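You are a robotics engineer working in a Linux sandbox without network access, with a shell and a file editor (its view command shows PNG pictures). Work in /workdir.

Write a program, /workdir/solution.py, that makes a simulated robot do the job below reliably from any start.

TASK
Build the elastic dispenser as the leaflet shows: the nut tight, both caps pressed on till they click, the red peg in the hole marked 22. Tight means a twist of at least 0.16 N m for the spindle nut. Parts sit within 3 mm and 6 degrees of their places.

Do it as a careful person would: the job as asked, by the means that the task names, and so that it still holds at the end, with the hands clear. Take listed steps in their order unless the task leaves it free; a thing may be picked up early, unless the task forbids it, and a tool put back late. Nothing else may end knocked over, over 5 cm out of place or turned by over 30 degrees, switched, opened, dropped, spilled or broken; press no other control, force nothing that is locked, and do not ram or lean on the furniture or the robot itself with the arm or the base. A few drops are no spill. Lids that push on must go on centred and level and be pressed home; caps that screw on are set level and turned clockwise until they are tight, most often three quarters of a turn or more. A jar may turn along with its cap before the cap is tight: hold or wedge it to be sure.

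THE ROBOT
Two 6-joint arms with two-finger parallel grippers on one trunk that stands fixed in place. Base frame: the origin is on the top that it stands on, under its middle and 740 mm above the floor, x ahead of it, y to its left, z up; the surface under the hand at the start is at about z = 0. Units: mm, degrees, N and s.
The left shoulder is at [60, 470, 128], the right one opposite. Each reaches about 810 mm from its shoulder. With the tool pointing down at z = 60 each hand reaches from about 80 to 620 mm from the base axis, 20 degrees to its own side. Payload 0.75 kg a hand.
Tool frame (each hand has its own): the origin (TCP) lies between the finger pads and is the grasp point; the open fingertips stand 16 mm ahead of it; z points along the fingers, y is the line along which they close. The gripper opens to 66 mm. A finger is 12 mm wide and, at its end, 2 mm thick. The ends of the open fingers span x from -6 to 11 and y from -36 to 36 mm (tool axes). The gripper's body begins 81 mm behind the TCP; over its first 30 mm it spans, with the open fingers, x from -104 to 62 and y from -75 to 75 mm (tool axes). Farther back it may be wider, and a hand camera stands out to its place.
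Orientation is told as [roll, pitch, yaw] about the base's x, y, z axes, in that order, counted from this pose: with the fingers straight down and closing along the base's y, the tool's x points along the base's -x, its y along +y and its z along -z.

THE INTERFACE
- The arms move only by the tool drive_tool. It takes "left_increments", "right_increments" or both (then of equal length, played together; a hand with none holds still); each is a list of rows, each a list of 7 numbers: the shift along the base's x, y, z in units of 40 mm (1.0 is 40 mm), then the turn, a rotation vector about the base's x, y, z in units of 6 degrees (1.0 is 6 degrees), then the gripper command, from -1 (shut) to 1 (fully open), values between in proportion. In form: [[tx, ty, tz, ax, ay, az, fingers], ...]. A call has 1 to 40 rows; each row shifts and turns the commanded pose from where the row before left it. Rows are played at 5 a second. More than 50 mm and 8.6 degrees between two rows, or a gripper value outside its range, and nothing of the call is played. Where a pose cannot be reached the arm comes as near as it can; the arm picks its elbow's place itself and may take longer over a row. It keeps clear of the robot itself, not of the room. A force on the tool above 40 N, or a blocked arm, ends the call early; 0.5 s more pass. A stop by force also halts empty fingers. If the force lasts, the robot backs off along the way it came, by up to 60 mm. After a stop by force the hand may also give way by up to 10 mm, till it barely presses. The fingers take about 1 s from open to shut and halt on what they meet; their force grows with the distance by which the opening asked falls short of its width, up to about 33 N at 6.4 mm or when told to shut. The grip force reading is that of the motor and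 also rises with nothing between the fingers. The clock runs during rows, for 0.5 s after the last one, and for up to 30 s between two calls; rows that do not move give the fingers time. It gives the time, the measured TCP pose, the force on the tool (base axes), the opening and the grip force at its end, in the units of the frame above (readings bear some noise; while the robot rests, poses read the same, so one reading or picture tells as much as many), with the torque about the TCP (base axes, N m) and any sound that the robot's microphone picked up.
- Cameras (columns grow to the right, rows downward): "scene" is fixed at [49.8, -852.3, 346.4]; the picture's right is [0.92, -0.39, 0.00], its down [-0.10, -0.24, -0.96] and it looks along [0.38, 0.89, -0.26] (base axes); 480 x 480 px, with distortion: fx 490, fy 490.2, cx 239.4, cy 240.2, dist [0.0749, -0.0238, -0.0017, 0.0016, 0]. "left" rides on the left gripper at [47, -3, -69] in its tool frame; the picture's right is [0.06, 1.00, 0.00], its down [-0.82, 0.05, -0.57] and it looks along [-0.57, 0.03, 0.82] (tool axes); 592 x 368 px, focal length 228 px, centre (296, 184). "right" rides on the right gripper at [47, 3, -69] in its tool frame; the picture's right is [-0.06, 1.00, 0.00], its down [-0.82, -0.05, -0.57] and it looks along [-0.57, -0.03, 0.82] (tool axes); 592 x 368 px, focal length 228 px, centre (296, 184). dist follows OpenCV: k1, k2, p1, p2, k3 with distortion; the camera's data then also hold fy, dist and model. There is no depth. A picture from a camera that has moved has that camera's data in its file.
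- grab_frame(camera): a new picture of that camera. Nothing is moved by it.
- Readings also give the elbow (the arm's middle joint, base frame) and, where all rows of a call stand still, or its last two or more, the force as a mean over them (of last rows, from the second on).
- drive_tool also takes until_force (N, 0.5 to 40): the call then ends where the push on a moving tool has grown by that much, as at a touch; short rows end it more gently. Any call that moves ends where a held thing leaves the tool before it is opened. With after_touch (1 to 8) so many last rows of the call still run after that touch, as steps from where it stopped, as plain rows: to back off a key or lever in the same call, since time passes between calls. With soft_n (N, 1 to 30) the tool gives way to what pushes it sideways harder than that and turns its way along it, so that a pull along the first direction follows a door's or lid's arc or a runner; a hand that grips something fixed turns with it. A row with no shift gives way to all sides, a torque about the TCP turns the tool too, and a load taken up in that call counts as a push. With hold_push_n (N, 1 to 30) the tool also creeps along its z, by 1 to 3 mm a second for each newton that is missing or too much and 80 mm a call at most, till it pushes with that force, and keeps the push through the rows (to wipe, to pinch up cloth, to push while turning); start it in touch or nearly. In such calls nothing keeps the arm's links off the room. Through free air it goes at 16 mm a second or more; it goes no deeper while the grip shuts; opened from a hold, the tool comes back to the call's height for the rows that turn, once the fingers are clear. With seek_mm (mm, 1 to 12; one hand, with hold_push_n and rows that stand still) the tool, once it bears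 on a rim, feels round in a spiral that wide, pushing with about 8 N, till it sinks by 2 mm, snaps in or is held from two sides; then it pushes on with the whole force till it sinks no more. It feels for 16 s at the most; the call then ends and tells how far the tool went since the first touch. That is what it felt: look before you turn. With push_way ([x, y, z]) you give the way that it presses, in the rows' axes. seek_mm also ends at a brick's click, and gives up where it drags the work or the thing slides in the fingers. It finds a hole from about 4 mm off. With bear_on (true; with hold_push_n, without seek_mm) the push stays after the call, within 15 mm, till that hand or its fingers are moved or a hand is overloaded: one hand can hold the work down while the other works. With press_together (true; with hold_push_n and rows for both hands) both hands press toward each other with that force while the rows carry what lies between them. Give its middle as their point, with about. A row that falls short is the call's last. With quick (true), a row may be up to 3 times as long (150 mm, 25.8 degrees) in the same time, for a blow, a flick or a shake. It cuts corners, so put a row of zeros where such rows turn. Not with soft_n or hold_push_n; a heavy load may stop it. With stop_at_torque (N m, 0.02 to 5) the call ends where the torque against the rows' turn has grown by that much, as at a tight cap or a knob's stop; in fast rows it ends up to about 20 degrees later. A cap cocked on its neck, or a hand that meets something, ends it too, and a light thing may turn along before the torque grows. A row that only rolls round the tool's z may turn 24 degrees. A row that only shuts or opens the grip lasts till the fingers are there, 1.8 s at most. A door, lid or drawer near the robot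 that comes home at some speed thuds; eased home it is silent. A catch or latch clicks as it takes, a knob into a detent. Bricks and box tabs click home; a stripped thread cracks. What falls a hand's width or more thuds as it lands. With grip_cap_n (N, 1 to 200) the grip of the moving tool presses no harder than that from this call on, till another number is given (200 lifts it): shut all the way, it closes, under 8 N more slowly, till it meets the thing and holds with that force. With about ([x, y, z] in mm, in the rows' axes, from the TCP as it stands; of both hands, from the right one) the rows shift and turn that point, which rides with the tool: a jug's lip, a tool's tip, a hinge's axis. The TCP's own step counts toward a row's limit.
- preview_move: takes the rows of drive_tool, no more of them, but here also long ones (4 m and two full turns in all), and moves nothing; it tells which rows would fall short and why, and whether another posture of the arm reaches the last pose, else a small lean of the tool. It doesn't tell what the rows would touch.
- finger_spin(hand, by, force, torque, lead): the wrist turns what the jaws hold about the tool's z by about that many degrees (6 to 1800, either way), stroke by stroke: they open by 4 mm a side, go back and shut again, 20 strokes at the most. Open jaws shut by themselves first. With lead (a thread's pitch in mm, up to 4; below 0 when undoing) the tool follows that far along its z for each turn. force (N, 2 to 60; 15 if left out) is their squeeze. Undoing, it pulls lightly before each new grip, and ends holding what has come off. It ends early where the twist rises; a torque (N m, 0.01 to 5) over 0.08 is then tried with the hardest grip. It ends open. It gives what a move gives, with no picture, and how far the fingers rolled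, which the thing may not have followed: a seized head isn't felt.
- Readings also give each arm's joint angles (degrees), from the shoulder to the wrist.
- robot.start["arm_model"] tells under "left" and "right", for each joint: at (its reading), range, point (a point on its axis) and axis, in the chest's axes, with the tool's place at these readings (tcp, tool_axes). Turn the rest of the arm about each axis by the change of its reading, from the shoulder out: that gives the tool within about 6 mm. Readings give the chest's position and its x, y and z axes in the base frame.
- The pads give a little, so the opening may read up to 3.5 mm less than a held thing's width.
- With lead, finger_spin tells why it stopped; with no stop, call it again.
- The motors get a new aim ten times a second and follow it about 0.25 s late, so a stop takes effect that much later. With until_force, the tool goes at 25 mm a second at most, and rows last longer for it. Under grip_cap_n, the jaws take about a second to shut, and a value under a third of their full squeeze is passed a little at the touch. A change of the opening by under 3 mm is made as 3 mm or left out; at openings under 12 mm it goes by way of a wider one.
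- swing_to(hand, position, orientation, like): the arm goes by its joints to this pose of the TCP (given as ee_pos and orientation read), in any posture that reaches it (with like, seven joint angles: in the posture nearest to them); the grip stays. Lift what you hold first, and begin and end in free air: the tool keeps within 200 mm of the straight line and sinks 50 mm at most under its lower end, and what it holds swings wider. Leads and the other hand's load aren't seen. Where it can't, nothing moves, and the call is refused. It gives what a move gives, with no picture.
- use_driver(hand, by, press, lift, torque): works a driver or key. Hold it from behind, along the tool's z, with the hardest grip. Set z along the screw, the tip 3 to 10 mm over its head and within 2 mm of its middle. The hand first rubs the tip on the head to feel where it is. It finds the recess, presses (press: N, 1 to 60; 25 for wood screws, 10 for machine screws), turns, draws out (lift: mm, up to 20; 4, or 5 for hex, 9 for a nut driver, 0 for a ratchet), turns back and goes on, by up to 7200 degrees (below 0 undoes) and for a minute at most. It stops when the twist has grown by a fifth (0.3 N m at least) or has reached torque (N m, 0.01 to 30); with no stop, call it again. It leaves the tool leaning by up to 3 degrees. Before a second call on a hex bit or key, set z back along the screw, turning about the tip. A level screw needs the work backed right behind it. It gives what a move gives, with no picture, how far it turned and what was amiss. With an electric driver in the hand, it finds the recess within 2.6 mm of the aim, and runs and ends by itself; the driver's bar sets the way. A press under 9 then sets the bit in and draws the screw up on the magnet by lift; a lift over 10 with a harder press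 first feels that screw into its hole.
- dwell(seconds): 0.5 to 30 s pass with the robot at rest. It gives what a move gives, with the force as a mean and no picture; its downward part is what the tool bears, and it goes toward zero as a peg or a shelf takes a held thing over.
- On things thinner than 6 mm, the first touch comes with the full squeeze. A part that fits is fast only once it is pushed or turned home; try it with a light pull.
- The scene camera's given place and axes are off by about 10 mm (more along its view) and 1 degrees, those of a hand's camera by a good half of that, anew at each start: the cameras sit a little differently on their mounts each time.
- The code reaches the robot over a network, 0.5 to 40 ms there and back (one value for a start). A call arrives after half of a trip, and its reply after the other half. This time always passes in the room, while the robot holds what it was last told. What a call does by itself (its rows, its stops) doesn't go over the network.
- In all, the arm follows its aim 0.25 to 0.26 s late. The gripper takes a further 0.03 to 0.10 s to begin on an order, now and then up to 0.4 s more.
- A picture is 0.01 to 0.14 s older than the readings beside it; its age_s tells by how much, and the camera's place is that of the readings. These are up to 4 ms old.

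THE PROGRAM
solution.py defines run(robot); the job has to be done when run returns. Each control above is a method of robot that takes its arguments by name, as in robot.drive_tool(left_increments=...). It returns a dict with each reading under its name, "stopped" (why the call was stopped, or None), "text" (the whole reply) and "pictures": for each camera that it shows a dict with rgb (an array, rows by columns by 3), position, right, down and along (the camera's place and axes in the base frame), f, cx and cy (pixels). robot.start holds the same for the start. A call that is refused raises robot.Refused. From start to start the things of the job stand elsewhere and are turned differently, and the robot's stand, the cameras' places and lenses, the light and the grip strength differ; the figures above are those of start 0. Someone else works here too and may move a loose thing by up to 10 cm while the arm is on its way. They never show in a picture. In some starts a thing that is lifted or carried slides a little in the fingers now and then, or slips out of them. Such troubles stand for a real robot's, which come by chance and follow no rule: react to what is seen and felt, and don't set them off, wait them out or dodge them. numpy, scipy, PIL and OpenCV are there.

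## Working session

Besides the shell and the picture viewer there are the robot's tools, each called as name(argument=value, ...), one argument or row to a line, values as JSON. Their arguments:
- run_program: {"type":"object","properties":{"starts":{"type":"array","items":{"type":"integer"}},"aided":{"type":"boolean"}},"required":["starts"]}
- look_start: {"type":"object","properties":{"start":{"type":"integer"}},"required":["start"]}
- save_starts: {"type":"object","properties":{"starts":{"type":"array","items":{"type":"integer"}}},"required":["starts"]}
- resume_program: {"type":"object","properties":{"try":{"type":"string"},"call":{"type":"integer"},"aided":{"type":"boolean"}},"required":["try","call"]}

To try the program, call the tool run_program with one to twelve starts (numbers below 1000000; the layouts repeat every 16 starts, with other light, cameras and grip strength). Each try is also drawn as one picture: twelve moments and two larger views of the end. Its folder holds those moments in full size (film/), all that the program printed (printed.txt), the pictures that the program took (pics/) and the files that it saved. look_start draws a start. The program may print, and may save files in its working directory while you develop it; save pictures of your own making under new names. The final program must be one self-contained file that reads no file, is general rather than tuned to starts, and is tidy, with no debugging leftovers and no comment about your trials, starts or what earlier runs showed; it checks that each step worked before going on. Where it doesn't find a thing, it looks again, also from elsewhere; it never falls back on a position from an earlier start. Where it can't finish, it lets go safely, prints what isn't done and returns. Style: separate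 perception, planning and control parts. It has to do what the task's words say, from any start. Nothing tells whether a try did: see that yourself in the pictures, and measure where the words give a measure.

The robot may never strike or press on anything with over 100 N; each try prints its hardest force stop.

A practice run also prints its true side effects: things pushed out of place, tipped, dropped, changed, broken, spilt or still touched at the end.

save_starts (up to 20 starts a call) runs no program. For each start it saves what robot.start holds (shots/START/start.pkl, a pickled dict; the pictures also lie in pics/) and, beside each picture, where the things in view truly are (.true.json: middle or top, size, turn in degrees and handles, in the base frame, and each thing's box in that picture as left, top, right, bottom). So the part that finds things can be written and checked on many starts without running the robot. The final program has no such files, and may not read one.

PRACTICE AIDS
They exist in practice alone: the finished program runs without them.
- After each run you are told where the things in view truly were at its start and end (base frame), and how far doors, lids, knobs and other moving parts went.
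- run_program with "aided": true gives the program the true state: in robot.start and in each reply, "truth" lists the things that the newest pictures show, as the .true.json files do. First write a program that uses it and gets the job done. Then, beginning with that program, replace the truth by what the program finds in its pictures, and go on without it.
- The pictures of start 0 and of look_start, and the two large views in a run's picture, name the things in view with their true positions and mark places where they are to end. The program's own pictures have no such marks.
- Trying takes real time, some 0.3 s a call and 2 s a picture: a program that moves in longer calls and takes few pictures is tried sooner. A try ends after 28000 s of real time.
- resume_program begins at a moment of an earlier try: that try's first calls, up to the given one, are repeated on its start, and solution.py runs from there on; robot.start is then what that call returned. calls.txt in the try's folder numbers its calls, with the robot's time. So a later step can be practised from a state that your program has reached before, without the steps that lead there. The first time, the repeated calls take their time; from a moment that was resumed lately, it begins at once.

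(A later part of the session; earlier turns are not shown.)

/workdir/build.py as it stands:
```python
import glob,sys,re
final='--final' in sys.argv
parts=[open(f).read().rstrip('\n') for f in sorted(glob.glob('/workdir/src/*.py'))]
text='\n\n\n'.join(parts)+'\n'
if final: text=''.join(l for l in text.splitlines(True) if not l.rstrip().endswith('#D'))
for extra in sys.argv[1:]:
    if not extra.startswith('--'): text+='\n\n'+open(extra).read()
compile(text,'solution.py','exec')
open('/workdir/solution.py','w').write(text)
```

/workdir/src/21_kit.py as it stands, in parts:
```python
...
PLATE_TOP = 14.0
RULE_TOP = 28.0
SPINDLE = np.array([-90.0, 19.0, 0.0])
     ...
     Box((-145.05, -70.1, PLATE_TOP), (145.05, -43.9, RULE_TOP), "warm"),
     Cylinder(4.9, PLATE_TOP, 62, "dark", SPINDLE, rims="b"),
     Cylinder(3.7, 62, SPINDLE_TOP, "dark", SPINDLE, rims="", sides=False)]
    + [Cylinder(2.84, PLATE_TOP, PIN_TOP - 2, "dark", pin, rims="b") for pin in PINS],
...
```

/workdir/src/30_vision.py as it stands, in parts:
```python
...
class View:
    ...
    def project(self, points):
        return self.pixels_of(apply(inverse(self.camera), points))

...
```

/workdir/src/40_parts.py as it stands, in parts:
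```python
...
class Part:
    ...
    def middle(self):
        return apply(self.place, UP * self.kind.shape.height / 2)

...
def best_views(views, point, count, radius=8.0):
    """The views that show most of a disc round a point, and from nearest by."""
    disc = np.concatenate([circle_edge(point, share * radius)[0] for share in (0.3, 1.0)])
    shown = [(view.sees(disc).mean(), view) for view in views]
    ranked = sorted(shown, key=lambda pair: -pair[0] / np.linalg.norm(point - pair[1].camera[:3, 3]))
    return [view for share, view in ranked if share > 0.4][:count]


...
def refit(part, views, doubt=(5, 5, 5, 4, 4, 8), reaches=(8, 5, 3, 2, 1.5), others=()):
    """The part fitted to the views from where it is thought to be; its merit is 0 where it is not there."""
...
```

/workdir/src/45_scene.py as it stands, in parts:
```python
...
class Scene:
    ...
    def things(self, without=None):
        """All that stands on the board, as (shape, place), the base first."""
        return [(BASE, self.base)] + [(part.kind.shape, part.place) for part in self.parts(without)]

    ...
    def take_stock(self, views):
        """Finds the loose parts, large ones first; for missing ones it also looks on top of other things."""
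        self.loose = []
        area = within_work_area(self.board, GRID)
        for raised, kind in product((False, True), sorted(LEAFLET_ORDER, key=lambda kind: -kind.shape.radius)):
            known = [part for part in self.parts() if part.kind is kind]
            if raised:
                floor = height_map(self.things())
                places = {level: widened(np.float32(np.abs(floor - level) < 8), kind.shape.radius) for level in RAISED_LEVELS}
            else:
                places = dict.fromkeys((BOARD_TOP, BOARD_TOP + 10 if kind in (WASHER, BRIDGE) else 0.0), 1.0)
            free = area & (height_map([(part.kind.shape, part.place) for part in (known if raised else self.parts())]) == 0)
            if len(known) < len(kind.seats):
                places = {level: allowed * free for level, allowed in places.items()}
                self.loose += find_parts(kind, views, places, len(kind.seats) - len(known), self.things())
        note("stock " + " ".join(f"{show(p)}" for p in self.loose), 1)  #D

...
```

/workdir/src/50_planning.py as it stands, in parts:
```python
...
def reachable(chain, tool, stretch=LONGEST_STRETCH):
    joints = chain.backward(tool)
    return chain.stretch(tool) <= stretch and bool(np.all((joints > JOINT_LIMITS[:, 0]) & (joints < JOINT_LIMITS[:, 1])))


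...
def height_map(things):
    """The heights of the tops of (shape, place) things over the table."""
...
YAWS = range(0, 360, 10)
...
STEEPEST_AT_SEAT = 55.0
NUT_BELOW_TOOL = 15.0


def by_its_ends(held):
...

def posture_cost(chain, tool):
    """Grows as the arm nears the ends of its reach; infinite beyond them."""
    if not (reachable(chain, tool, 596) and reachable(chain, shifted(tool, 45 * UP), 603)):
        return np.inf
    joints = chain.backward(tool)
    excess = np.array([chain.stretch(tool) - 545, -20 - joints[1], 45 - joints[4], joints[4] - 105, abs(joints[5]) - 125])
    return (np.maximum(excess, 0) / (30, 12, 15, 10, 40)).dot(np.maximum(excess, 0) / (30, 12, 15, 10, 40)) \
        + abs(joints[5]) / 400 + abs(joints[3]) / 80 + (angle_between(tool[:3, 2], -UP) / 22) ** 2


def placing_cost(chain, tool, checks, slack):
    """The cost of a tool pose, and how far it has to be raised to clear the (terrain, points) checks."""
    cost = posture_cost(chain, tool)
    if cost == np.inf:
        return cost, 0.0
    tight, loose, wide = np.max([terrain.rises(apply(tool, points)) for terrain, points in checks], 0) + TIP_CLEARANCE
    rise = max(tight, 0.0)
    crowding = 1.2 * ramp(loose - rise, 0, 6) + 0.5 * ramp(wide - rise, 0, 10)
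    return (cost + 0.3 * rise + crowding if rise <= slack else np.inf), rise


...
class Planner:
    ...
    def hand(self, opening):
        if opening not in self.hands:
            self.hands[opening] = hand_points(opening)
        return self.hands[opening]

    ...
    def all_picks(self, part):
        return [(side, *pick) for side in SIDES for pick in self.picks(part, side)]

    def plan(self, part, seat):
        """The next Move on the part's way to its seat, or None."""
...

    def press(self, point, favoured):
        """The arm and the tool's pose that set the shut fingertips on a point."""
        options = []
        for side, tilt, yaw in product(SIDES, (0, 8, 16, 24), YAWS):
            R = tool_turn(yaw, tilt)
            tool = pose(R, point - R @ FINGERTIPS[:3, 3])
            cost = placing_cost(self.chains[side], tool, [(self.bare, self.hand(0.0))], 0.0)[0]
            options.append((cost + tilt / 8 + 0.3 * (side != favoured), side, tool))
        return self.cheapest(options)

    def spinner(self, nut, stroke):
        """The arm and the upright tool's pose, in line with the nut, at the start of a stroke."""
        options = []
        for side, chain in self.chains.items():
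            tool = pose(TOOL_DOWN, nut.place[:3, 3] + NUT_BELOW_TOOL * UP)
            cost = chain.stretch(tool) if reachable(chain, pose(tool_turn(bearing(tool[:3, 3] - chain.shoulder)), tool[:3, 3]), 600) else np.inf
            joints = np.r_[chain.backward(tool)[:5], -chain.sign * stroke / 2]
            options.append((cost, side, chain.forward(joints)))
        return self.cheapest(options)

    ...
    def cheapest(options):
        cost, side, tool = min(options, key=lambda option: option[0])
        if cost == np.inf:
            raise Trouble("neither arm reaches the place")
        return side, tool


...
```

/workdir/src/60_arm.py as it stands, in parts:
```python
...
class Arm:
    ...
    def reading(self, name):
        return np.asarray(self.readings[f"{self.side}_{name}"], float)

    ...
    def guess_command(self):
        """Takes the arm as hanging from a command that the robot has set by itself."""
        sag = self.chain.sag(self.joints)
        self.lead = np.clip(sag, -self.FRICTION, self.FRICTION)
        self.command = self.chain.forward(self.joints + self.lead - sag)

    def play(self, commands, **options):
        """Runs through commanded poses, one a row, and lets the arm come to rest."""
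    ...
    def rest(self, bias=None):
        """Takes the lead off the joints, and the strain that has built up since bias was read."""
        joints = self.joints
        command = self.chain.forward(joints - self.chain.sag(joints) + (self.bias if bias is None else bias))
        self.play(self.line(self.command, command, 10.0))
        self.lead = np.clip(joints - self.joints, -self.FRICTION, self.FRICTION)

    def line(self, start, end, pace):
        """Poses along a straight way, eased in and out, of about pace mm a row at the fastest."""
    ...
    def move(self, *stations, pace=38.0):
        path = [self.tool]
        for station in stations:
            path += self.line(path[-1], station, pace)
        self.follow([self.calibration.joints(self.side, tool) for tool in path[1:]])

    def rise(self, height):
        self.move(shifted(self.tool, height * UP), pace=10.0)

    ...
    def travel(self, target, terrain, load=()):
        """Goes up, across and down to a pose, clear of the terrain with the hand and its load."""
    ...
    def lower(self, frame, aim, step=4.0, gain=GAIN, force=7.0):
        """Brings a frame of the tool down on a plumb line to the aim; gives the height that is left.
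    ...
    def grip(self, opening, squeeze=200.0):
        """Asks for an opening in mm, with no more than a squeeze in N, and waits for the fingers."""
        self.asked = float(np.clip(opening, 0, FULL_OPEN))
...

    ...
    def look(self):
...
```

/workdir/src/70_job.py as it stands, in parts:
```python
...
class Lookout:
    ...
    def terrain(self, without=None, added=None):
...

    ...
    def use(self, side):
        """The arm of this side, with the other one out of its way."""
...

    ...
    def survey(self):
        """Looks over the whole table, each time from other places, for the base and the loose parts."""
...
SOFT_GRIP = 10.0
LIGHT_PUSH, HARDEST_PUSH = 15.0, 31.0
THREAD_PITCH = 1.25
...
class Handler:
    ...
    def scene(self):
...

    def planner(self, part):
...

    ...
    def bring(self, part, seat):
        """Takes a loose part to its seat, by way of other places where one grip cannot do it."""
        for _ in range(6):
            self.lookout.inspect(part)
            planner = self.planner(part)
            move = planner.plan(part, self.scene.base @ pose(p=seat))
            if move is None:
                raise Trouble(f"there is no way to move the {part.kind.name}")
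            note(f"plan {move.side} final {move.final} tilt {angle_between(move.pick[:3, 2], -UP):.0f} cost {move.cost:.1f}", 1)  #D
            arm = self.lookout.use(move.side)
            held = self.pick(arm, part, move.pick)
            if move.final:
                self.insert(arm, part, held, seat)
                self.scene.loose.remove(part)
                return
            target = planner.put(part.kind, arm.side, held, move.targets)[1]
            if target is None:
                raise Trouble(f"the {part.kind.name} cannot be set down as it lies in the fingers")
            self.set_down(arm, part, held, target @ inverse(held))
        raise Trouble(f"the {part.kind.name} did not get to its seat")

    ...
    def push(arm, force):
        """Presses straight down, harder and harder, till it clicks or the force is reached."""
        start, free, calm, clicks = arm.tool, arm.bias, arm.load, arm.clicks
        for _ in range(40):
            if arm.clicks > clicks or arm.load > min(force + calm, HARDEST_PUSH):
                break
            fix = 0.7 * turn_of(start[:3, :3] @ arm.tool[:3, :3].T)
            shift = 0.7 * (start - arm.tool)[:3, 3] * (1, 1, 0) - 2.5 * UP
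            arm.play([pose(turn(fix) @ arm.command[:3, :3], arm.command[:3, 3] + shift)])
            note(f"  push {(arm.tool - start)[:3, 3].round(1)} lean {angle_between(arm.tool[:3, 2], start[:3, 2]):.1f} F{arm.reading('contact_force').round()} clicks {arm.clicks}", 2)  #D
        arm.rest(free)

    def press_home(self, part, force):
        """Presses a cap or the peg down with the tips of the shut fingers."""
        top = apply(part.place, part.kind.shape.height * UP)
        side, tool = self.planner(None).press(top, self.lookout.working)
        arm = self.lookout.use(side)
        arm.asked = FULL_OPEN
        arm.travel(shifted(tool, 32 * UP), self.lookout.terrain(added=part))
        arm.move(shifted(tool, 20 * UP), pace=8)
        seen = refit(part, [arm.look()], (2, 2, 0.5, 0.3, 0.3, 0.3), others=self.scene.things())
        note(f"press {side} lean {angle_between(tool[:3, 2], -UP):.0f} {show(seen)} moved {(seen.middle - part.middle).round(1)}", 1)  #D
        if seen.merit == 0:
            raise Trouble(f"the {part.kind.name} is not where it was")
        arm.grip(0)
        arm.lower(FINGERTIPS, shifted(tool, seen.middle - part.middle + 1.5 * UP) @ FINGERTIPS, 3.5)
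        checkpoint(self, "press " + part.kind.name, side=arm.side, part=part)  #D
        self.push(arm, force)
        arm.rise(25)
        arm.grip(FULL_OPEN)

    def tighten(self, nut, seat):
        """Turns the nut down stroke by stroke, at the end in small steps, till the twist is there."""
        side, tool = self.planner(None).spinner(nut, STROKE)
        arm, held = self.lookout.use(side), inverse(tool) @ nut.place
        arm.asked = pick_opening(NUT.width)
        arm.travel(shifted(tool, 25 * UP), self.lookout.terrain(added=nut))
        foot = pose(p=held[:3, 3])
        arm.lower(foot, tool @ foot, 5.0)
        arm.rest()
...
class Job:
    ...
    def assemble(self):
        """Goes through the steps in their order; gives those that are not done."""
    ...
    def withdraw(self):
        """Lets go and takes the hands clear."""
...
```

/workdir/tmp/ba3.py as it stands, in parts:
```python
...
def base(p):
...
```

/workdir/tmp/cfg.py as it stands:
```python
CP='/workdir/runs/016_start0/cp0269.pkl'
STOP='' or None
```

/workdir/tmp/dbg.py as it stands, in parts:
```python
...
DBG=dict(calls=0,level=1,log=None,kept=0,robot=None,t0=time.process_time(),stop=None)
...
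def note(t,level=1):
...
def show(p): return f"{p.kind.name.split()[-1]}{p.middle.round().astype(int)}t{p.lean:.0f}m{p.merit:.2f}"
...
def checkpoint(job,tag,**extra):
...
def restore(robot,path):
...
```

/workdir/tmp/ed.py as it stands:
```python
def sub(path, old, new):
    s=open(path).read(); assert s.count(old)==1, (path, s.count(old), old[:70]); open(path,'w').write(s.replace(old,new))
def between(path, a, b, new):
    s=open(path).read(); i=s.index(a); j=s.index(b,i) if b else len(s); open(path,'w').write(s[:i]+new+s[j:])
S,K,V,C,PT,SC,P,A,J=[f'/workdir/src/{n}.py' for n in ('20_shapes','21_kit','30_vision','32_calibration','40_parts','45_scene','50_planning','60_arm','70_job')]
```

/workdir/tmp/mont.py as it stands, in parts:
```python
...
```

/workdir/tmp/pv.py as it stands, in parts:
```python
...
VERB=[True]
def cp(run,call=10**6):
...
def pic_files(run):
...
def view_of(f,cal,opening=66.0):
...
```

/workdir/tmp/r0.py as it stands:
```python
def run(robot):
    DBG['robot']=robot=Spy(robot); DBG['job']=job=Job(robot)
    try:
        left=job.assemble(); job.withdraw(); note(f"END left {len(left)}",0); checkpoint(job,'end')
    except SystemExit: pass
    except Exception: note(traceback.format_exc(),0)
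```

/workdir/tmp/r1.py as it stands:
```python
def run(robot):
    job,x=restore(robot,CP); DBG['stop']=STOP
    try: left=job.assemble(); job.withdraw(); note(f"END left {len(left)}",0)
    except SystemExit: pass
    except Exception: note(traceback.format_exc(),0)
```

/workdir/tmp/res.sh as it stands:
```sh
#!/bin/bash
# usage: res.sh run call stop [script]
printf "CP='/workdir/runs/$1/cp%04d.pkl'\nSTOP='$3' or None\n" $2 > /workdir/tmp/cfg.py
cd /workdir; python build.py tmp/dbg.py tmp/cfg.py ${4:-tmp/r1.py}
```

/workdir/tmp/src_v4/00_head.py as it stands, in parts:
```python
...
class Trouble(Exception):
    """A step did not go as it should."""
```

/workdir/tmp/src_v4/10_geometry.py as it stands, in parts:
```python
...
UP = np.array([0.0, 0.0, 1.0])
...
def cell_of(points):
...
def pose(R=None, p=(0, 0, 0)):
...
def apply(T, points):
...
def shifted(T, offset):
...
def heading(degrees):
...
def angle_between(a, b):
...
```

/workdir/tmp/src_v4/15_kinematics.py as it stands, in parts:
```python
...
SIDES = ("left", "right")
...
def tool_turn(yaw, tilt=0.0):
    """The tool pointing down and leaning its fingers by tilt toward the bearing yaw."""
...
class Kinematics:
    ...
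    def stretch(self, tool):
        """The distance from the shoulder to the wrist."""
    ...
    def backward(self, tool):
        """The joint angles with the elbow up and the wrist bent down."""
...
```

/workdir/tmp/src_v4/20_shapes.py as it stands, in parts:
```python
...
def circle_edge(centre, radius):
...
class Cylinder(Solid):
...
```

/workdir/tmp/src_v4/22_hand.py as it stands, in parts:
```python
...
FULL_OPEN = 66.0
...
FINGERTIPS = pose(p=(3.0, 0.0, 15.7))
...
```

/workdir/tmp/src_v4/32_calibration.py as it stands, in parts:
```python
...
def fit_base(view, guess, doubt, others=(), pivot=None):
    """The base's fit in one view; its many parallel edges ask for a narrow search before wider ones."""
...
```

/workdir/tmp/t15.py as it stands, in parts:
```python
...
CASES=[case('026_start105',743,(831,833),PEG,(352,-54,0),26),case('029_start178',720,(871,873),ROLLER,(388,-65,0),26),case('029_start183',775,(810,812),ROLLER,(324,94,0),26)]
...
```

```bash
cd /workdir && export OMP_NUM_THREADS=1 OPENBLAS_NUM_THREADS=1 && grep -n "def draw" -A16 tmp/dev.py; grep -n "def mont" -A8 tmp/dev.py; cat > tmp/t17.py <<'E'
SKIP=1
exec(open('/workdir/tmp/t7.py').read())
run='028_start160'
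job=cp(run,60)[0]; L=job.lookout; sc=L.scene
post=apply(sc.base,np.array([-135,-52,34.]))
vs=[view_of(f,L.calibration) for c,f in pic_files(run) if c<130]
vs=best_views(vs,post,6)
ims=[]
for v in vs:
    seen=fit_base(v,sc.base,(3,3,2,.5,.5,1)).place
    px=v.project(apply(seen,np.array([-135,-52,34.])))
    k=8; x0,y0=np.round(px-24).astype(int)
    if min(x0,y0)<0: continue
    im=cv2.resize(np.uint8(v.rgb[y0:y0+48,x0:x0+48]),None,fx=k,fy=k,interpolation=cv2.INTER_CUBIC)
    for z in (28,40):
        for p in v.project(apply(seen,circle_edge(np.array([-135,-52,z*1.]),3)[0])):
            q=((p-(x0,y0)+.5)*k).astype(int); cv2.circle(im,tuple(map(int,q)),1,(255,0,0),-1)
    ims.append(im)
Image.fromarray(np.concatenate([i for i in ims if i.shape==ims[0].shape][:4],1)).save('/workdir/tmp/m.png')
E
python tmp/t17.py
```

```text
8:def draw(view,items,scale=2,crop=None,gam=0.7):
9-    im=(255*(view.rgb[:,:,::-1]/255.)**gam).astype(np.uint8); im=im.copy(); im[view.free==0]//=2
10-    x0,y0=0,0
11-    if crop: x0,y0,w,h=[int(v) for v in crop]; x0=int(np.clip(x0,0,592-w)); y0=int(np.clip(y0,0,368-h)); im=im[y0:y0+h,x0:x0+w]
12-    im=cv2.resize(im,None,fx=scale,fy=scale,interpolation=cv2.INTER_CUBIC)
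13-    for k,(sh,T) in enumerate(items):
14-        m=view.edge_matches(sh,T,[o for j,o in enumerate(items) if j!=k],1.5)
15-        if m is None: continue
16-        px=view.project(apply(T,m.points)); ok=(m.trust>0.15)&(np.linalg.norm(px-m.pixels,axis=1)<1)
17-        for q,o in zip(px,ok): cv2.circle(im,tuple(np.round(((q-[x0,y0]+.5)*scale-.5)*16).astype(int)),14,(255,0,255) if o else (0,0,255),-1,cv2.LINE_AA,4)
18-    return im
19-def recal(run):
20-    LOG,err,base,tr=pickle.load(open(f'/workdir/runs/{run}/log.pkl','rb'))
21-    cal=Calibration(); ok=[]
22-    for s in ('right','left'):
23-        ok.append(cal.learn([HandView(p,side,q,w,cal) for tag,side,q,w,p,t in LOG if tag=='cal' and side==s]))
24-    return cal,ok,LOG,trTraceback (most recent call last):
  File "/workdir/tmp/t17.py", line 5, in <module>
    post=apply(sc.base,np.array([-135,-52,34.]))
               ^^^^^^^
AttributeError: 'NoneType' object has no attribute 'base'
```

View /workdir/tmp/m.png

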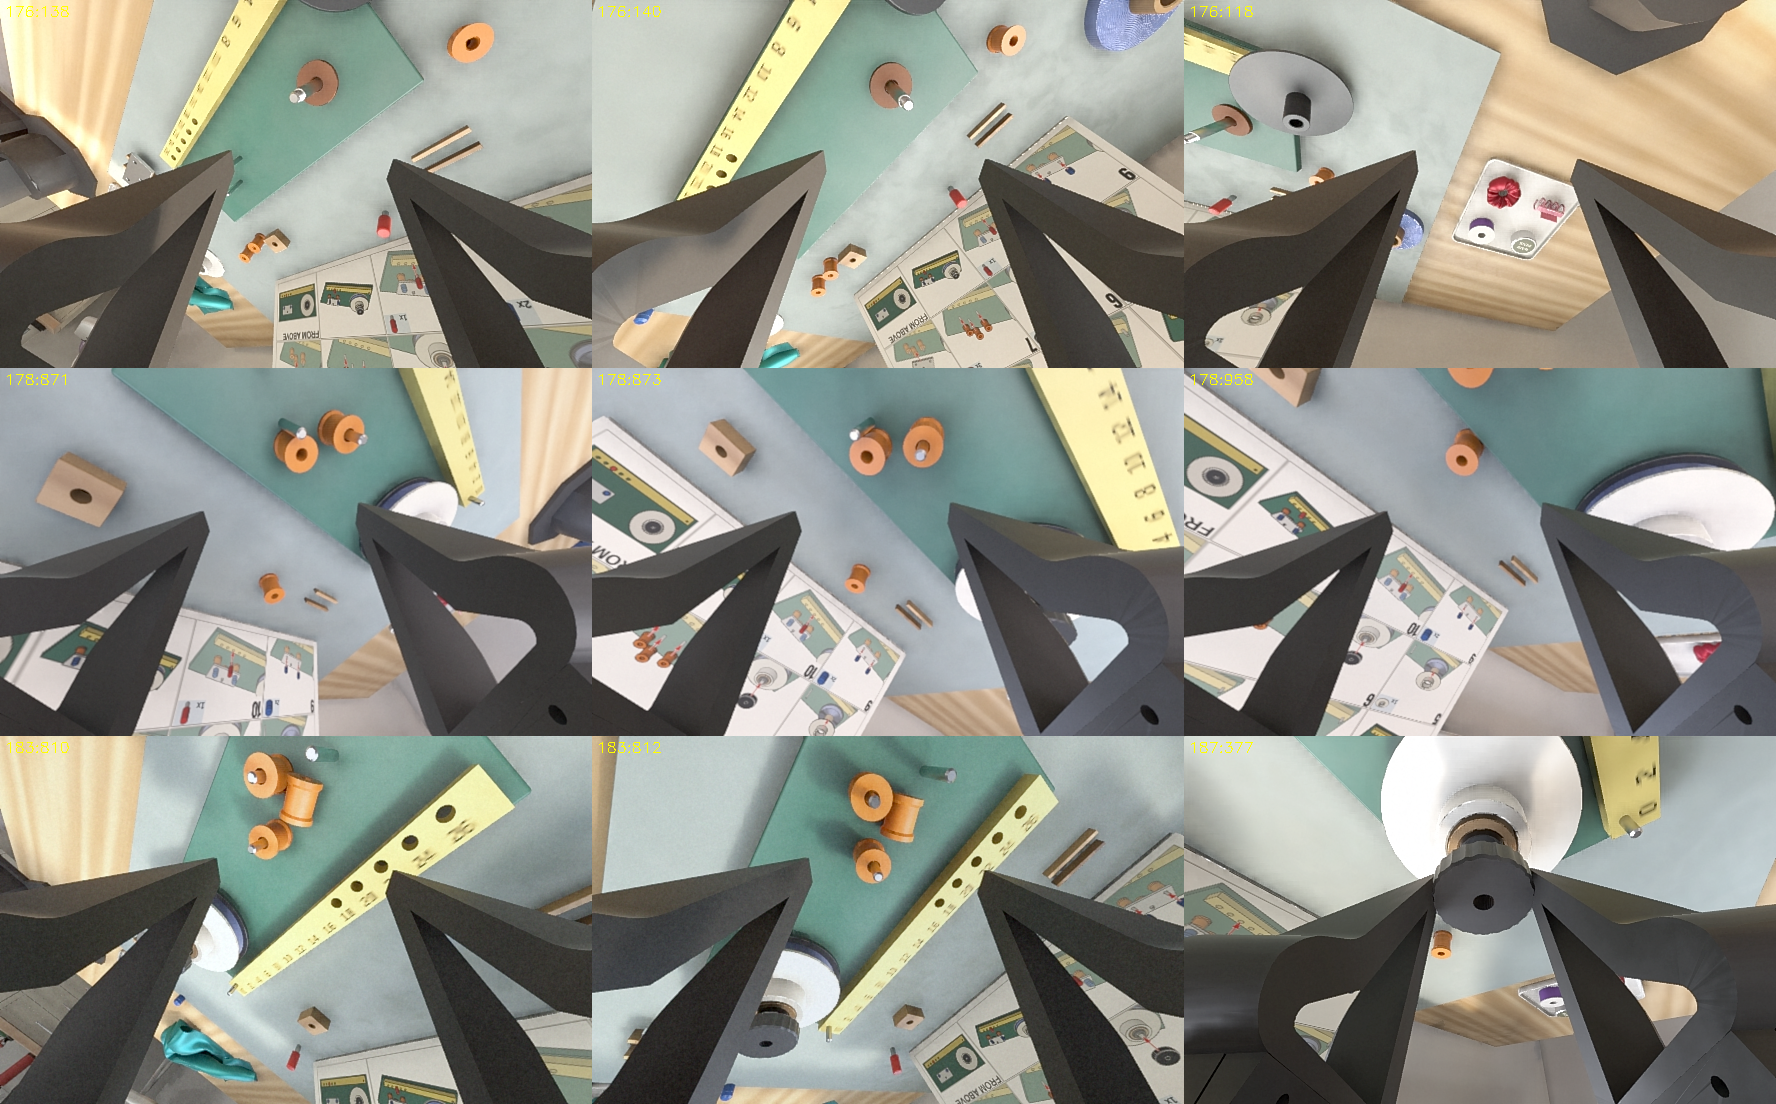

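```bash
cd /workdir && export OMP_NUM_THREADS=1 OPENBLAS_NUM_THREADS=1 && sed -i 's/cp(run,60)/cp(run,130)/' tmp/t17.py && python tmp/t17.py
```

```text
(no output)
```

View /workdir/tmp/m.png

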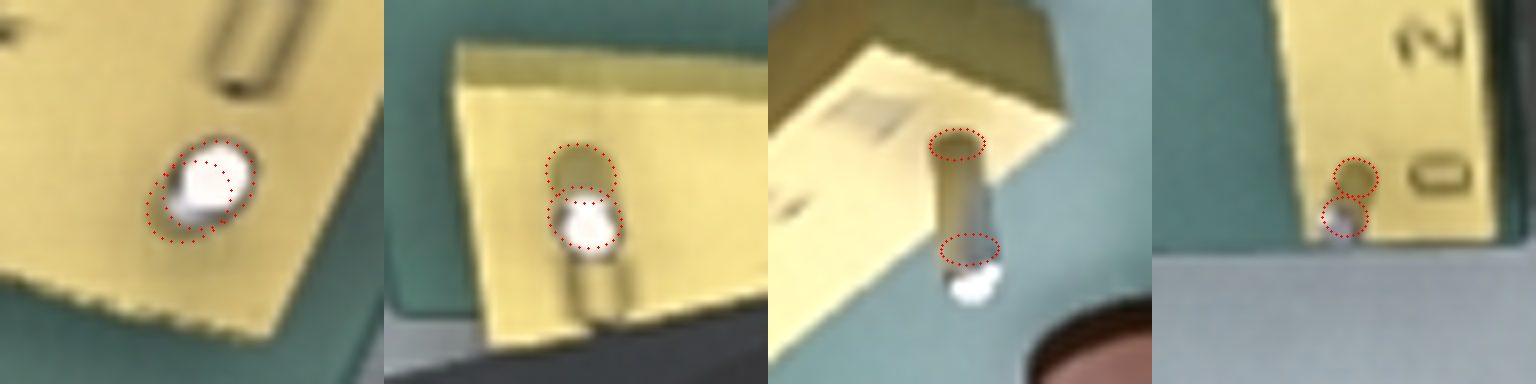

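```bash
cd /workdir && cp -r src tmp/src_v5 && cat > tmp/e1.py <<'E'
exec(open('/workdir/tmp/ed.py').read())
sub(K,'''     Cylinder(4.9, PLATE_TOP, 62, "dark", SPINDLE, rims="b"),
''','''     Cylinder(3, RULE_TOP, 44, "metal", (-135, -52), rims="", sides=False),
     Cylinder(4.9, PLATE_TOP, 62, "dark", SPINDLE, rims="b"),
''')
between(P,'def posture_cost','def placing_cost','''def posture_cost(chain, tool):
    """Grows as the arm nears the ends of its reach; infinite beyond them."""
    if not (reachable(chain, tool, 598) and reachable(chain, shifted(tool, 45 * UP), 603)):
        return np.inf
    stretch, (_, shoulder, _, roll, pitch, spin) = chain.stretch(tool), chain.backward(tool)
    excess = np.maximum([(stretch - 545) / 30, (stretch - 572) / 9, (-20 - shoulder) / 12, (45 - pitch) / 15,
                         (pitch - 105) / 10, (abs(spin) - 125) / 40, angle_between(tool[:3, 2], -UP) / 22], 0)
    return excess @ excess + abs(spin) / 400 + abs(roll) / 80


''')
between(P,'    def press(self, point','    def spinner','''    def way_out(self, part):
        """The level shift that takes a hemmed-in part past the fewest things into the open."""
        corners = apply(part.place, part.kind.shape.corners)

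        def hindrance(heights, shift):
            return np.maximum(heights[cell_of(corners + shift)] - corners[:, 2].min() - 2, 0).mean()

        return min((DRAG * heading(degrees) for degrees in YAWS), key=lambda shift: hindrance(self.bare.wide, shift)
                   + sum(hindrance(self.bare.tight, share * shift) for share in (0.2, 0.4, 0.6, 0.8, 1.0)))

    def touch(self, point, favoured, shift):
        """The arm and the tool's pose that set the shut fingertips on a point and can go on by a shift."""
        options = []
        for side, tilt, yaw in product(SIDES, (0, 8, 16, 24), YAWS):
            R = tool_turn(yaw, tilt)
            tool = pose(R, point - R @ FINGERTIPS[:3, 3])
            checks = [(self.bare, self.hand(0.0) + share * shift @ R) for share in (0.0, 0.5, 1.0)]
            cost = placing_cost(self.chains[side], tool, checks, 0.0)[0]
            options.append((cost + tilt / 8 + 0.3 * (side != favoured), side, tool))
        return self.cheapest(options)

''')
sub(P,'NUT_BELOW_TOOL = 15.0\n','NUT_BELOW_TOOL = 15.0\nDRAG = 28.0\n')
between(J,'    def press_home','    def tighten','''    def touch(self, part, shift=np.zeros(3)):
        """Sets the tips of shut fingers on a part's top, with room for a shift; gives their arm."""
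        top = np.r_[part.middle[:2], apply(part.place, part.kind.shape.corners)[:, 2].max()]
        side, tool = self.planner(part).touch(top, self.lookout.working, shift)
        arm = self.lookout.use(side)
        arm.asked = FULL_OPEN
        arm.travel(shifted(tool, 32 * UP), self.lookout.terrain(added=part))
        arm.move(shifted(tool, 20 * UP), pace=8)
        seen = refit(part, [arm.look()], (2, 2, 0.5, 0.3, 0.3, 0.3), others=self.scene.things(part))
        note(f"touch {side} lean {angle_between(tool[:3, 2], -UP):.0f} {show(seen)} moved {(seen.middle - part.middle).round(1)} shift {shift.round()}", 1)  #D
        if seen.merit == 0:
            raise Trouble(f"the {part.kind.name} is not where it was")
        arm.grip(0)
        arm.lower(FINGERTIPS, shifted(tool, seen.middle - part.middle + 1.5 * UP) @ FINGERTIPS, 3.5)
        return arm

    def drag_free(self, part):
        """Draws a part that the fingers cannot get round into the open, with their tips on its top."""
        shift = self.planner(part).way_out(part)
        arm = self.touch(part, shift)
        self.push(arm, DRAG_PUSH)
        arm.play(arm.line(arm.command, shifted(arm.command, shift), 3.0))
        note(f"dragged to {(arm.tool @ FINGERTIPS)[:3, 3].round()} F{arm.reading('contact_force').round()}", 1)  #D
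        part.place = shifted(part.place, shift)
        arm.guess_command()
        arm.rise(30)

    def press_home(self, part, force):
        """Presses a cap or the peg down."""
        arm = self.touch(part)
        checkpoint(self, "press " + part.kind.name, side=arm.side, part=part)  #D
        free = arm.bias
        self.push(arm, force)
        arm.rest(free)
        arm.rise(25)
        arm.grip(FULL_OPEN)

''')
sub(J,'''        start, free, calm, clicks = arm.tool, arm.bias, arm.load, arm.clicks
''','''        start, calm, clicks = arm.tool, arm.load, arm.clicks
''')
sub(J,'''clicks {arm.clicks}", 2)  #D
        arm.rest(free)
''','''clicks {arm.clicks}", 2)  #D
''')
sub(J,'LIGHT_PUSH, HARDEST_PUSH = 15.0, 31.0','DRAG_PUSH, LIGHT_PUSH, HARDEST_PUSH = 4.0, 15.0, 31.0')
sub(J,'''            move = planner.plan(part, self.scene.base @ pose(p=seat))
            if move is None:
''','''            move = planner.plan(part, self.scene.base @ pose(p=seat))
            if move is None and not planner.all_picks(part):
                self.drag_free(part)
                continue
            if move is None:
''')
sub(SC,'''            free = area & (height_map([(part.kind.shape, part.place) for part in (known if raised else self.parts())]) == 0)
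''','''            free = area & (height_map([(kind.shape, part.place) for part in known] if raised else self.things()) == 0)
''')
E
python tmp/e1.py && python build.py tmp/dbg.py tmp/r0.py && grep -n "push \|press " runs/028_start160/dbg.txt | cut -c1-120 | head -24; cat tmp/dev.py | head -7
```

```text
450:693 press right lean 0 cap[367 -19  65]t0m0.89 moved [-0.1 -0.3  0.1]
456:699 == press pin cap  clock 1253.3 cpu 176
457:700   push [ 0.4  0.5 -0.7] lean 0.1 F[1. 1. 5.] clicks 0
458:701   push [ 0.5  0.7 -0.9] lean 0.3 F[ 1.  3. 10.] clicks 0
460:702   push [ 0.4  0.3 -1.7] lean 0.4 F[ 1.  0. 11.] clicks 1
494:742 press right lean 0 cap[369 -79  65]t0m0.87 moved [ 0.2 -0.3 -0. ]
501:749 == press pin cap  clock 1336.4 cpu 183
502:750   push [-0.4  0.3 -0.8] lean 0.2 F[1. 0. 6.] clicks 1
503:751   push [-0.5  0.4 -0.9] lean 0.1 F[-1. -1.  8.] clicks 1
504:752   push [-0.5  0.9 -1.2] lean 0.2 F[-2. -0. 10.] clicks 1
506:753   push [-0.8  0.5 -1.9] lean 0.2 F[-2. -2. 13.] clicks 2
543:798 press right lean 0 peg[302 -61  44]t1m0.83 moved [-0.1 -0.2 -0.1]
550:805 == press red peg  clock 1431.2 cpu 190
551:806   push [ 0.1  0.2 -1.4] lean 0.2 F[-1. -0.  7.] clicks 2
552:807   push [ 0.1  0.4 -1.3] lean 0.3 F[-1. -2. 12.] clicks 2
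553:808   push [ 0.1  0.4 -1.3] lean 0.3 F[-2. -4. 10.] clicks 2
554:809   push [ 0.1  0.4 -1.3] lean 0.3 F[-2. -3. 15.] clicks 2
555:810   push [ 0.2  0.5 -1.3] lean 0.4 F[-1. -4. 17.] clicks 2
import glob,pickle,sys,json,os,time
sys.path.insert(0,'/workdir/tmp')
from mont import mont
for _f in sorted(glob.glob('/workdir/src/*.py')): exec(compile(open(_f).read(),_f,'exec'))
np.set_printoptions(precision=2,suppress=True,linewidth=170)
def camT(p): 
    U,_,V=np.linalg.svd(np.c_[p['right'],p['down'],p['along']]); return pose(U@V,p['position'])
```

```bash
cd /workdir && export OMP_NUM_THREADS=1 OPENBLAS_NUM_THREADS=1 && cat > tmp/e2.py <<'E'
exec(open('/workdir/tmp/ed.py').read())
sub(J,'''        self.push(arm, DRAG_PUSH)
        arm.play(arm.line(arm.command, shifted(arm.command, shift), 3.0))
''','''        pressing = shifted(arm.tool, -DRAG_DEPTH * UP)
        arm.move(pressing, shifted(pressing, shift), pace=3)
''')
sub(J,'''        arm.guess_command()
        arm.rise(30)
''','''        arm.rise(30)
''')
sub(J,'''        free = arm.bias
        self.push(arm, force)
        arm.rest(free)
''','''        self.push(arm, force)
''')
sub(J,'''        start, calm, clicks = arm.tool, arm.load, arm.clicks
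''','''        start, free, calm, clicks = arm.tool, arm.bias, arm.load, arm.clicks
''')
sub(J,'''clicks {arm.clicks}", 2)  #D
''','''clicks {arm.clicks}", 2)  #D
        arm.rest(free)
''')
sub(J,'DRAG_PUSH, LIGHT_PUSH, HARDEST_PUSH = 4.0, 15.0, 31.0','DRAG_DEPTH = 6.0\nLIGHT_PUSH, HARDEST_PUSH = 15.0, 31.0')
E
python tmp/e2.py && cat > tmp/t18.py <<'E'
SKIP=1
src=open('/workdir/tmp/t15.py').read().split("def tight")[0]; exec(src)
for job,part in CASES:
    pl=job.handler.planner(part); print(show(part),'picks',len(pl.all_picks(part)))
    sh=pl.way_out(part); print('  way',job.lookout.scene.base[:3,:3].T@sh)
    top=np.r_[part.middle[:2],apply(part.place,part.kind.shape.corners)[:,2].max()]
    try: side,tool=pl.touch(top,'right',sh); print('  ',side,angle_between(tool[:3,2],-UP))
    except Trouble as e: print(e)
    part.place=shifted(part.place,sh); print('  then picks',len(job.handler.planner(part).all_picks(part)))
E
python tmp/t18.py; python tmp/pl1.py 0 1 2 3 4 5 6 7 8 9 10 11 12 13 14 15 2>&1 | cut -c1-330; ls runs/029_start178/cp* runs/029_start183/cp* runs/026_start105/cp* | tail -100 | awk -F/ '{a[$2]=a[$2]" "substr($3,3,4)} END{for(k in a)print k,a[k]}'
```

```text
026_start105 peg[352 -54  33]t88m0.75 in base [105.37 -10.06  21.46]
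029_start178 roller[388 -65  37]t1m1.06 in base [62.   42.25 25.24]
029_start183 roller[323  94  36]t93m0.66 in base [76.72 11.26 24.23]
peg[352 -54  33]t88m0.75 picks 0
  way [-22.74 -16.34   0.  ]
   right 0.0
  then picks 0
roller[388 -65  37]t1m1.06 picks 9
  way [ 1.03 27.98  0.  ]
   right 0.0
  then picks 18
roller[323  94  36]t93m0.66 picks 0
  way [  9.   -26.51   0.  ]
   left 0.0
  then picks 17
Still running in the background as job /tmp/bash_jobs.1000/993c640d1c48 (pid 6998).
```

```bash
tail -n +13 /tmp/bash_jobs.1000/993c640d1c48/stdout; nproc
```

```text
  way [  9.   -26.51   0.  ]
   left 0.0
  then picks 17
0 base [354.0, 21.0, 49.0] -90.0 12: wash l 0/0 c1.9; turn l 0/0 c2.2; roll l 8/8 c1.3; cove*[212 -36] r 0/0 c5.3 12s; cove l 0/0 c1.0; nut*[236   0] r 0/0 c4.1 11s; nut l 0/0 c0.5; roll r 0/0 c1.3; roll l 16/16 c3.5; roll r 0/0 c1.1; plat r 0/0 c2.1; cap r 0/0 c2.5; cap r 0/0 c2.1; peg l 16/16 c2.4; 
1 base [360.0, 30.0, 49.0] -90.0 12: wash l 0/0 c1.9; turn l 0/0 c2.2; roll l 0/0 c2.2; cove*[224   0] r 0/0 c4.8 12s; cove l 0/0 c1.0; nut*[236   0] r 0/0 c4.2 13s; nut l 0/0 c0.5; roll r 16/16 c4.7; roll r 16/16 c3.3; roll r 24/24 c3.9; plat r 0/0 c2.9; cap r 8/8 c2.5; cap*[ 356 -276] r 0/0 c31.5 46s; cap*[ 446 -245] r 40/30 c
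2 base [352.0, -3.0, 49.0] -88.0 12: wash l 8/8 c2.6; turn l 0/0 c1.2; roll l 0/0 c2.2; cove r 24/24 c4.6; nut r 24/24 c4.5; roll l 24/24 c3.6; roll r 24/24 c4.2; roll r 8/8 c1.3; plat r 0/0 c2.4; cap r 0/0 c2.1; cap r 0/0 c2.8; peg r 0/0 c0.5; 
3 base [360.0, 80.0, 49.0] -90.0 12: wash l 0/0 c1.9; turn l 0/0 c2.2; roll l 0/0 c2.2; cove*[224   0] r 0/0 c4.8 12s; cove l 0/0 c1.0; nut*[236   0] r 0/0 c4.6 12s; nut l 0/0 c0.5; roll l 0/0 c1.1; roll l 8/8 c1.7; roll l 24/24 c4.1; plat r 8/8 c3.5; cap r 16/16 c3.6; cap r 8/8 c2.4; peg l 0/0 c0.7; 
4 base [336.0, 47.0, 49.0] -73.0 12: wash l 0/0 c1.4; turn l 0/0 c1.0; roll l 0/0 c2.2; cove*[224 -60] r 0/0 c5.3 9s; cove l 8/8 c1.3; nut*[224   0] r 0/0 c4.3 13s; nut l 0/0 c0.5; roll r 8/8 c1.6; roll l 16/16 c2.8; roll r 8/8 c1.4; plat r 8/8 c3.1; cap*[248 -96] r 0/0 c32.7 44s; cap*[248 -88] r 40/30 c28.5 37s; cap r 40/50 c15
5 base [347.0, -75.0, 49.0] -90.0 12: wash l 8/8 c3.2; turn l 8/8 c2.5; roll l 8/8 c2.5; cove r 8/8 c1.7; nut r 8/8 c2.0; roll r 16/16 c3.2; roll r 0/0 c1.1; roll r 8/8 c1.4; plat r 0/0 c2.9; cap r 0/0 c2.1; cap r 0/0 c2.1; peg r 0/0 c0.6; 
6 base [355.0, 30.0, 49.0] -91.0 12: wash l 0/0 c1.9; turn l 8/8 c1.6; roll l 10/10 c1.7; cove*[212 -36] r 0/0 c5.3 8s; cove l 0/0 c1.0; nut*[236  36] r 0/0 c4.1 10s; nut l 0/0 c0.5; roll l 16/16 c2.8; roll r 8/8 c2.4; roll r 16/16 c2.4; plat r 0/0 c2.4; cap r 8/8 c2.5; cap r 0/0 c2.1; peg r 0/0 c0.7; 
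7 base [329.0, 16.0, 49.0] 91.0 12: wash l 16/16 c3.8; turn l 16/16 c4.0; roll l 16/16 c4.0; cove r 0/0 c1.0; nut r 0/0 c0.5; roll l 0/0 c1.0; roll l 0/0 c1.1; roll r 24/24 c4.9; plat r 20/20 c5.6; cap r 16/16 c3.8; cap*[212   0] r 0/0 c5.9 11s; cap l 0/0 c2.1; peg r 32/32 c5.4; 
8 base [360.0, -20.0, 49.0] -90.0 12: wash l 8/8 c2.6; turn l 0/0 c2.2; roll l 0/0 c2.2; cove r 24/24 c4.2; nut r 24/24 c3.9; roll l 16/16 c3.5; roll*[236   0] l 0/0 c4.7 8s; roll r 0/0 c1.1; roll r 8/8 c1.6; plat r 0/0 c2.4; cap r 0/0 c2.1; cap r 0/0 c2.9; peg r 16/16 c2.1; 
9 base [352.0, 53.0, 49.0] -86.0 12: wash l 0/0 c2.0; turn l 0/0 c1.2; roll l 0/0 c2.2; cove*[224 -48] r 0/0 c4.9 7s; cove l 0/0 c1.1; nut*[236   0] r 0/0 c4.2 10s; nut l 0/0 c0.5; roll l 16/16 c2.4; roll l 16/16 c2.6; roll r 8/8 c2.0; plat r 8/8 c3.0; cap r 8/8 c2.9; cap r 0/0 c2.1; peg r 8/8 c0.8; 
10 base [359.0, 20.0, 49.0] -89.0 12: wash l 0/0 c1.9; turn l 8/8 c1.6; roll l 10/10 c1.8; cove*[224   0] r 0/0 c4.8 9s; cove l 0/0 c1.0; nut*[236  36] r 0/0 c4.2 11s; nut l 0/0 c0.5; roll l 16/16 c3.0; roll r 0/0 c1.1; roll r 8/8 c2.0; plat r 0/0 c2.1; cap r 8/8 c2.4; cap r 0/0 c2.1; peg r 16/16 c1.6; 
11 base [351.0, -25.0, 49.0] -91.0 12: wash l 8/8 c2.6; turn l 8/8 c1.3; roll l 0/0 c2.2; cove r 24/24 c4.0; nut r 24/24 c3.7; roll l 16/16 c3.2; roll r 0/0 c1.3; roll r 16/16 c2.5; plat r 0/0 c2.4; cap r 0/0 c2.1; cap r 0/0 c2.1; peg r 8/8 c0.8; 
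12 base [360.0, 30.0, 49.0] -90.0 12: wash l 0/0 c1.9; turn l 0/0 c2.2; roll l 0/0 c2.2; cove*[224   0] r 0/0 c4.8 9s; cove l 0/0 c1.0; nut*[236   0] r 0/0 c4.2 9s; nut l 0/0 c0.5; roll l 16/16 c2.8; roll r 0/0 c1.2; roll r 16/16 c4.2; plat r 0/0 c2.9; cap r 8/8 c3.0; cap r 0/0 c2.1; peg l 8/8 c1.5; 
13 base [360.0, -20.0, 49.0] -90.0 12: wash l 8/8 c2.6; turn l 0/0 c2.2; roll l 0/0 c2.2; cove r 24/24 c4.1; nut r 24/24 c3.9; roll r 8/8 c2.0; roll r 16/16 c2.8; roll*[236 -84] l 24/24 c7.5 7s; roll r 0/0 c1.0; plat r 0/0 c2.4; cap r 0/0 c2.1; cap r 0/0 c2.1; peg r 0/0 c0.5; 
14 base [360.0, 30.0, 49.0] -90.0 12: wash l 0/0 c1.9; turn l 0/0 c2.2; roll l 0/0 c2.2; cove*[224   0] r 0/0 c4.8 9s; cove l 0/0 c1.0; nut*[236   0] r 0/0 c4.2 9s; nut l 0/0 c0.5; roll l 8/8 c1.9; roll l 24/24 c3.5; roll r 16/16 c2.8; plat r 0/0 c2.9; cap r 8/8 c2.7; cap r 0/0 c2.1; peg r 0/0 c0.5; 
15 base [356.0, -30.0, 49.0] -91.0 12: wash l 8/8 c3.0; turn l 0/0 c2.2; roll l 0/0 c2.2; cove r 24/24 c4.0; nut r 24/24 c3.6; roll l 24/24 c4.0; roll r 0/0 c1.1; roll r 8/8 c1.8; plat r 0/0 c2.2; cap r 0/0 c3.5; cap r 0/0 c2.1; peg r 0/0 c0.5; 
029_start183  0000 0123 0152 0170 0194 0260 0286 0335 0354 0365 0586 0652 0673 0739 0761 0927
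026_start105  0000 0069 0100 0118 0141 0158 0181 0225 0247 0332 0346 0460 0479 0503 0521 0542 0559 0580 0596 0611 0628 0644 0656 0667 0684 0697 0706 0716 0743 0911
029_start178  0000 0114 0140 0207 0230 0295 0319 0386 0409 0474 0492 0708 0811 0832 0999
2
```

```bash
cd /workdir && export OMP_NUM_THREADS=1 OPENBLAS_NUM_THREADS=1 && cat > tmp/t19.py <<'E'
SKIP=1
src=open('/workdir/tmp/t15.py').read().split("def tight")[0]; exec(src)
for job,part in CASES[::2]:
    pl=job.handler.planner(part); B=job.lookout.scene.base; print(show(part),'axis',B[:3,:3].T@part.place[:3,2])
    corners=apply(part.place,part.kind.shape.corners); start=part.place.copy()
    ring=circle_edge(part.middle,part.kind.width/2+22)[0]
    def h(H,pts): return np.maximum(H[cell_of(pts)]-corners[:,2].min()-2,0).mean()
    for d in range(0,360,30):
        sh=B[:3,:3]@(DRAG*heading(d)); part.place=shifted(start,sh)
        print(d,round(h(pl.bare.wide,corners+sh),1),round(h(pl.bare.wide,ring+sh),1),[round(h(pl.bare.tight,corners+s*sh),1) for s in (.2,.4,.6,.8,1)],len(job.handler.planner(part).all_picks(part)))
E
python tmp/t19.py | sed 's/np.float[0-9]*//g'
```

```text
026_start105 peg[352 -54  33]t88m0.75 in base [105.37 -10.06  21.46]
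029_start178 roller[388 -65  37]t1m1.06 in base [62.   42.25 25.24]
029_start183 roller[323  94  36]t93m0.66 in base [76.72 11.26 24.23]
peg[352 -54  33]t88m0.75 axis [-0.91  0.41  0.04]
0 14.6 13.5 [(3.5), (4.0), (3.9), (3.1), (2.0)] 8
30 17.9 14.2 [(5.0), (9.3), (14.0), (15.4), (12.1)] 0
60 28.4 18.4 [(6.3), (14.4), (16.3), (18.2), (14.2)] 0
90 43.5 25.5 [(6.3), (14.0), (18.7), (24.2), (21.9)] 0
120 40.9 32.3 [(6.2), (13.2), (17.9), (30.0), (35.4)] 0
150 40.1 28.2 [(4.7), (7.7), (11.3), (13.2), (15.3)] 0
180 15.1 24.4 [(3.1), (3.9), (3.9), (3.4), (3.1)] 0
210 5.1 18.0 [(0.1), (0.0), (0.0), (0.0), (0.0)] 0
240 9.0 13.6 [(0.0), (0.0), (0.0), (0.0), (2.5)] 0
270 9.9 11.0 [(0.0), (0.0), (0.0), (0.5), (5.3)] 0
300 9.2 11.6 [(0.0), (0.0), (0.0), (0.0), (2.3)] 0
330 4.7 12.8 [(0.9), (0.0), (0.0), (0.0), (0.0)] 5
roller[323  94  36]t93m0.66 axis [ 0.92  0.39 -0.06]
0 35.7 7.3 [(0.0), (0.8), (5.6), (3.0), (0.0)] 18
30 27.4 9.0 [(0.0), (3.5), (7.4), (2.8), (1.1)] 0
60 23.6 13.1 [(1.8), (4.2), (6.2), (10.0), (10.1)] 0
90 36.9 12.6 [(3.7), (5.3), (10.5), (12.4), (9.8)] 0
120 31.2 15.5 [(4.4), (8.6), (12.1), (14.2), (12.5)] 0
150 35.4 15.3 [(4.2), (12.2), (17.0), (16.6), (11.4)] 0
180 36.9 8.1 [(4.7), (8.8), (11.1), (11.8), (10.3)] 0
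210 21.1 15.0 [(2.0), (3.8), (4.9), (4.3), (2.3)] 18
240 3.2 17.5 [(0.0), (0.1), (0.0), (0.0), (0.0)] 22
270 1.1 18.3 [(0.0), (0.0), (0.0), (0.0), (0.0)] 17
300 4.1 16.6 [(0.0), (0.0), (0.0), (0.0), (0.0)] 16
330 11.7 10.3 [(0.0), (0.0), (0.9), (6.7), (3.9)] 11
```

```bash
cd /workdir && export OMP_NUM_THREADS=1 OPENBLAS_NUM_THREADS=1 && cat > tmp/e3.py <<'E'
exec(open('/workdir/tmp/ed.py').read())
between(P,'    def way_out','    def touch','''    def way_out(self, part):
        """The level shift that takes a hemmed-in part past the fewest things to where the fingers have room."""
        corners = apply(part.place, part.kind.shape.corners)
        room = circle_edge(part.middle, part.kind.width / 2 + 22)[0]

        def hindrance(heights, points):
            return np.maximum(heights[cell_of(points)] - corners[:, 2].min() - 2, 0).mean()

        def cost(shift):
            way = corners + np.linspace(0.2, 1, 5)[:, None, None] * shift
            return hindrance(self.bare.wide, room + shift) + 15 * hindrance(self.bare.tight, way)

        return min((DRAG * heading(degrees) for degrees in YAWS), key=cost)

''')
E
python tmp/e3.py && python tmp/t18.py && cat > tmp/r2.py <<'E'
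def run(robot):
    job,x=restore(robot,CP); DBG['stop']=STOP
    try: job.lookout.survey(); left=job.assemble(); job.withdraw(); note(f"END left {len(left)}",0)
    except SystemExit: pass
    except Exception: note(traceback.format_exc(),0)
E
bash tmp/res.sh 029_start183 927 "bridge" tmp/r2.py; tail -3 runs/029_start183/calls.txt | cut -c1-100
```

```text
026_start105 peg[352 -54  33]t88m0.75 in base [105.37 -10.06  21.46]
029_start178 roller[388 -65  37]t1m1.06 in base [62.   42.25 25.24]
029_start183 roller[323  94  36]t93m0.66 in base [76.72 11.26 24.23]
peg[352 -54  33]t88m0.75 picks 0
  way [ 20.04 -19.56   0.  ]
   right 0.0
  then picks 0
roller[388 -65  37]t1m1.06 picks 9
  way [-17.19  22.1    0.  ]
   right 0.0
  then picks 20
roller[323  94  36]t93m0.66 picks 0
  way [ 17.53 -21.84   0.  ]
   left 0.0
  then picks 16
925 1935.6 s drive_tool
926 1936.9 s drive_tool
927 1940.9 s drive_tool
```

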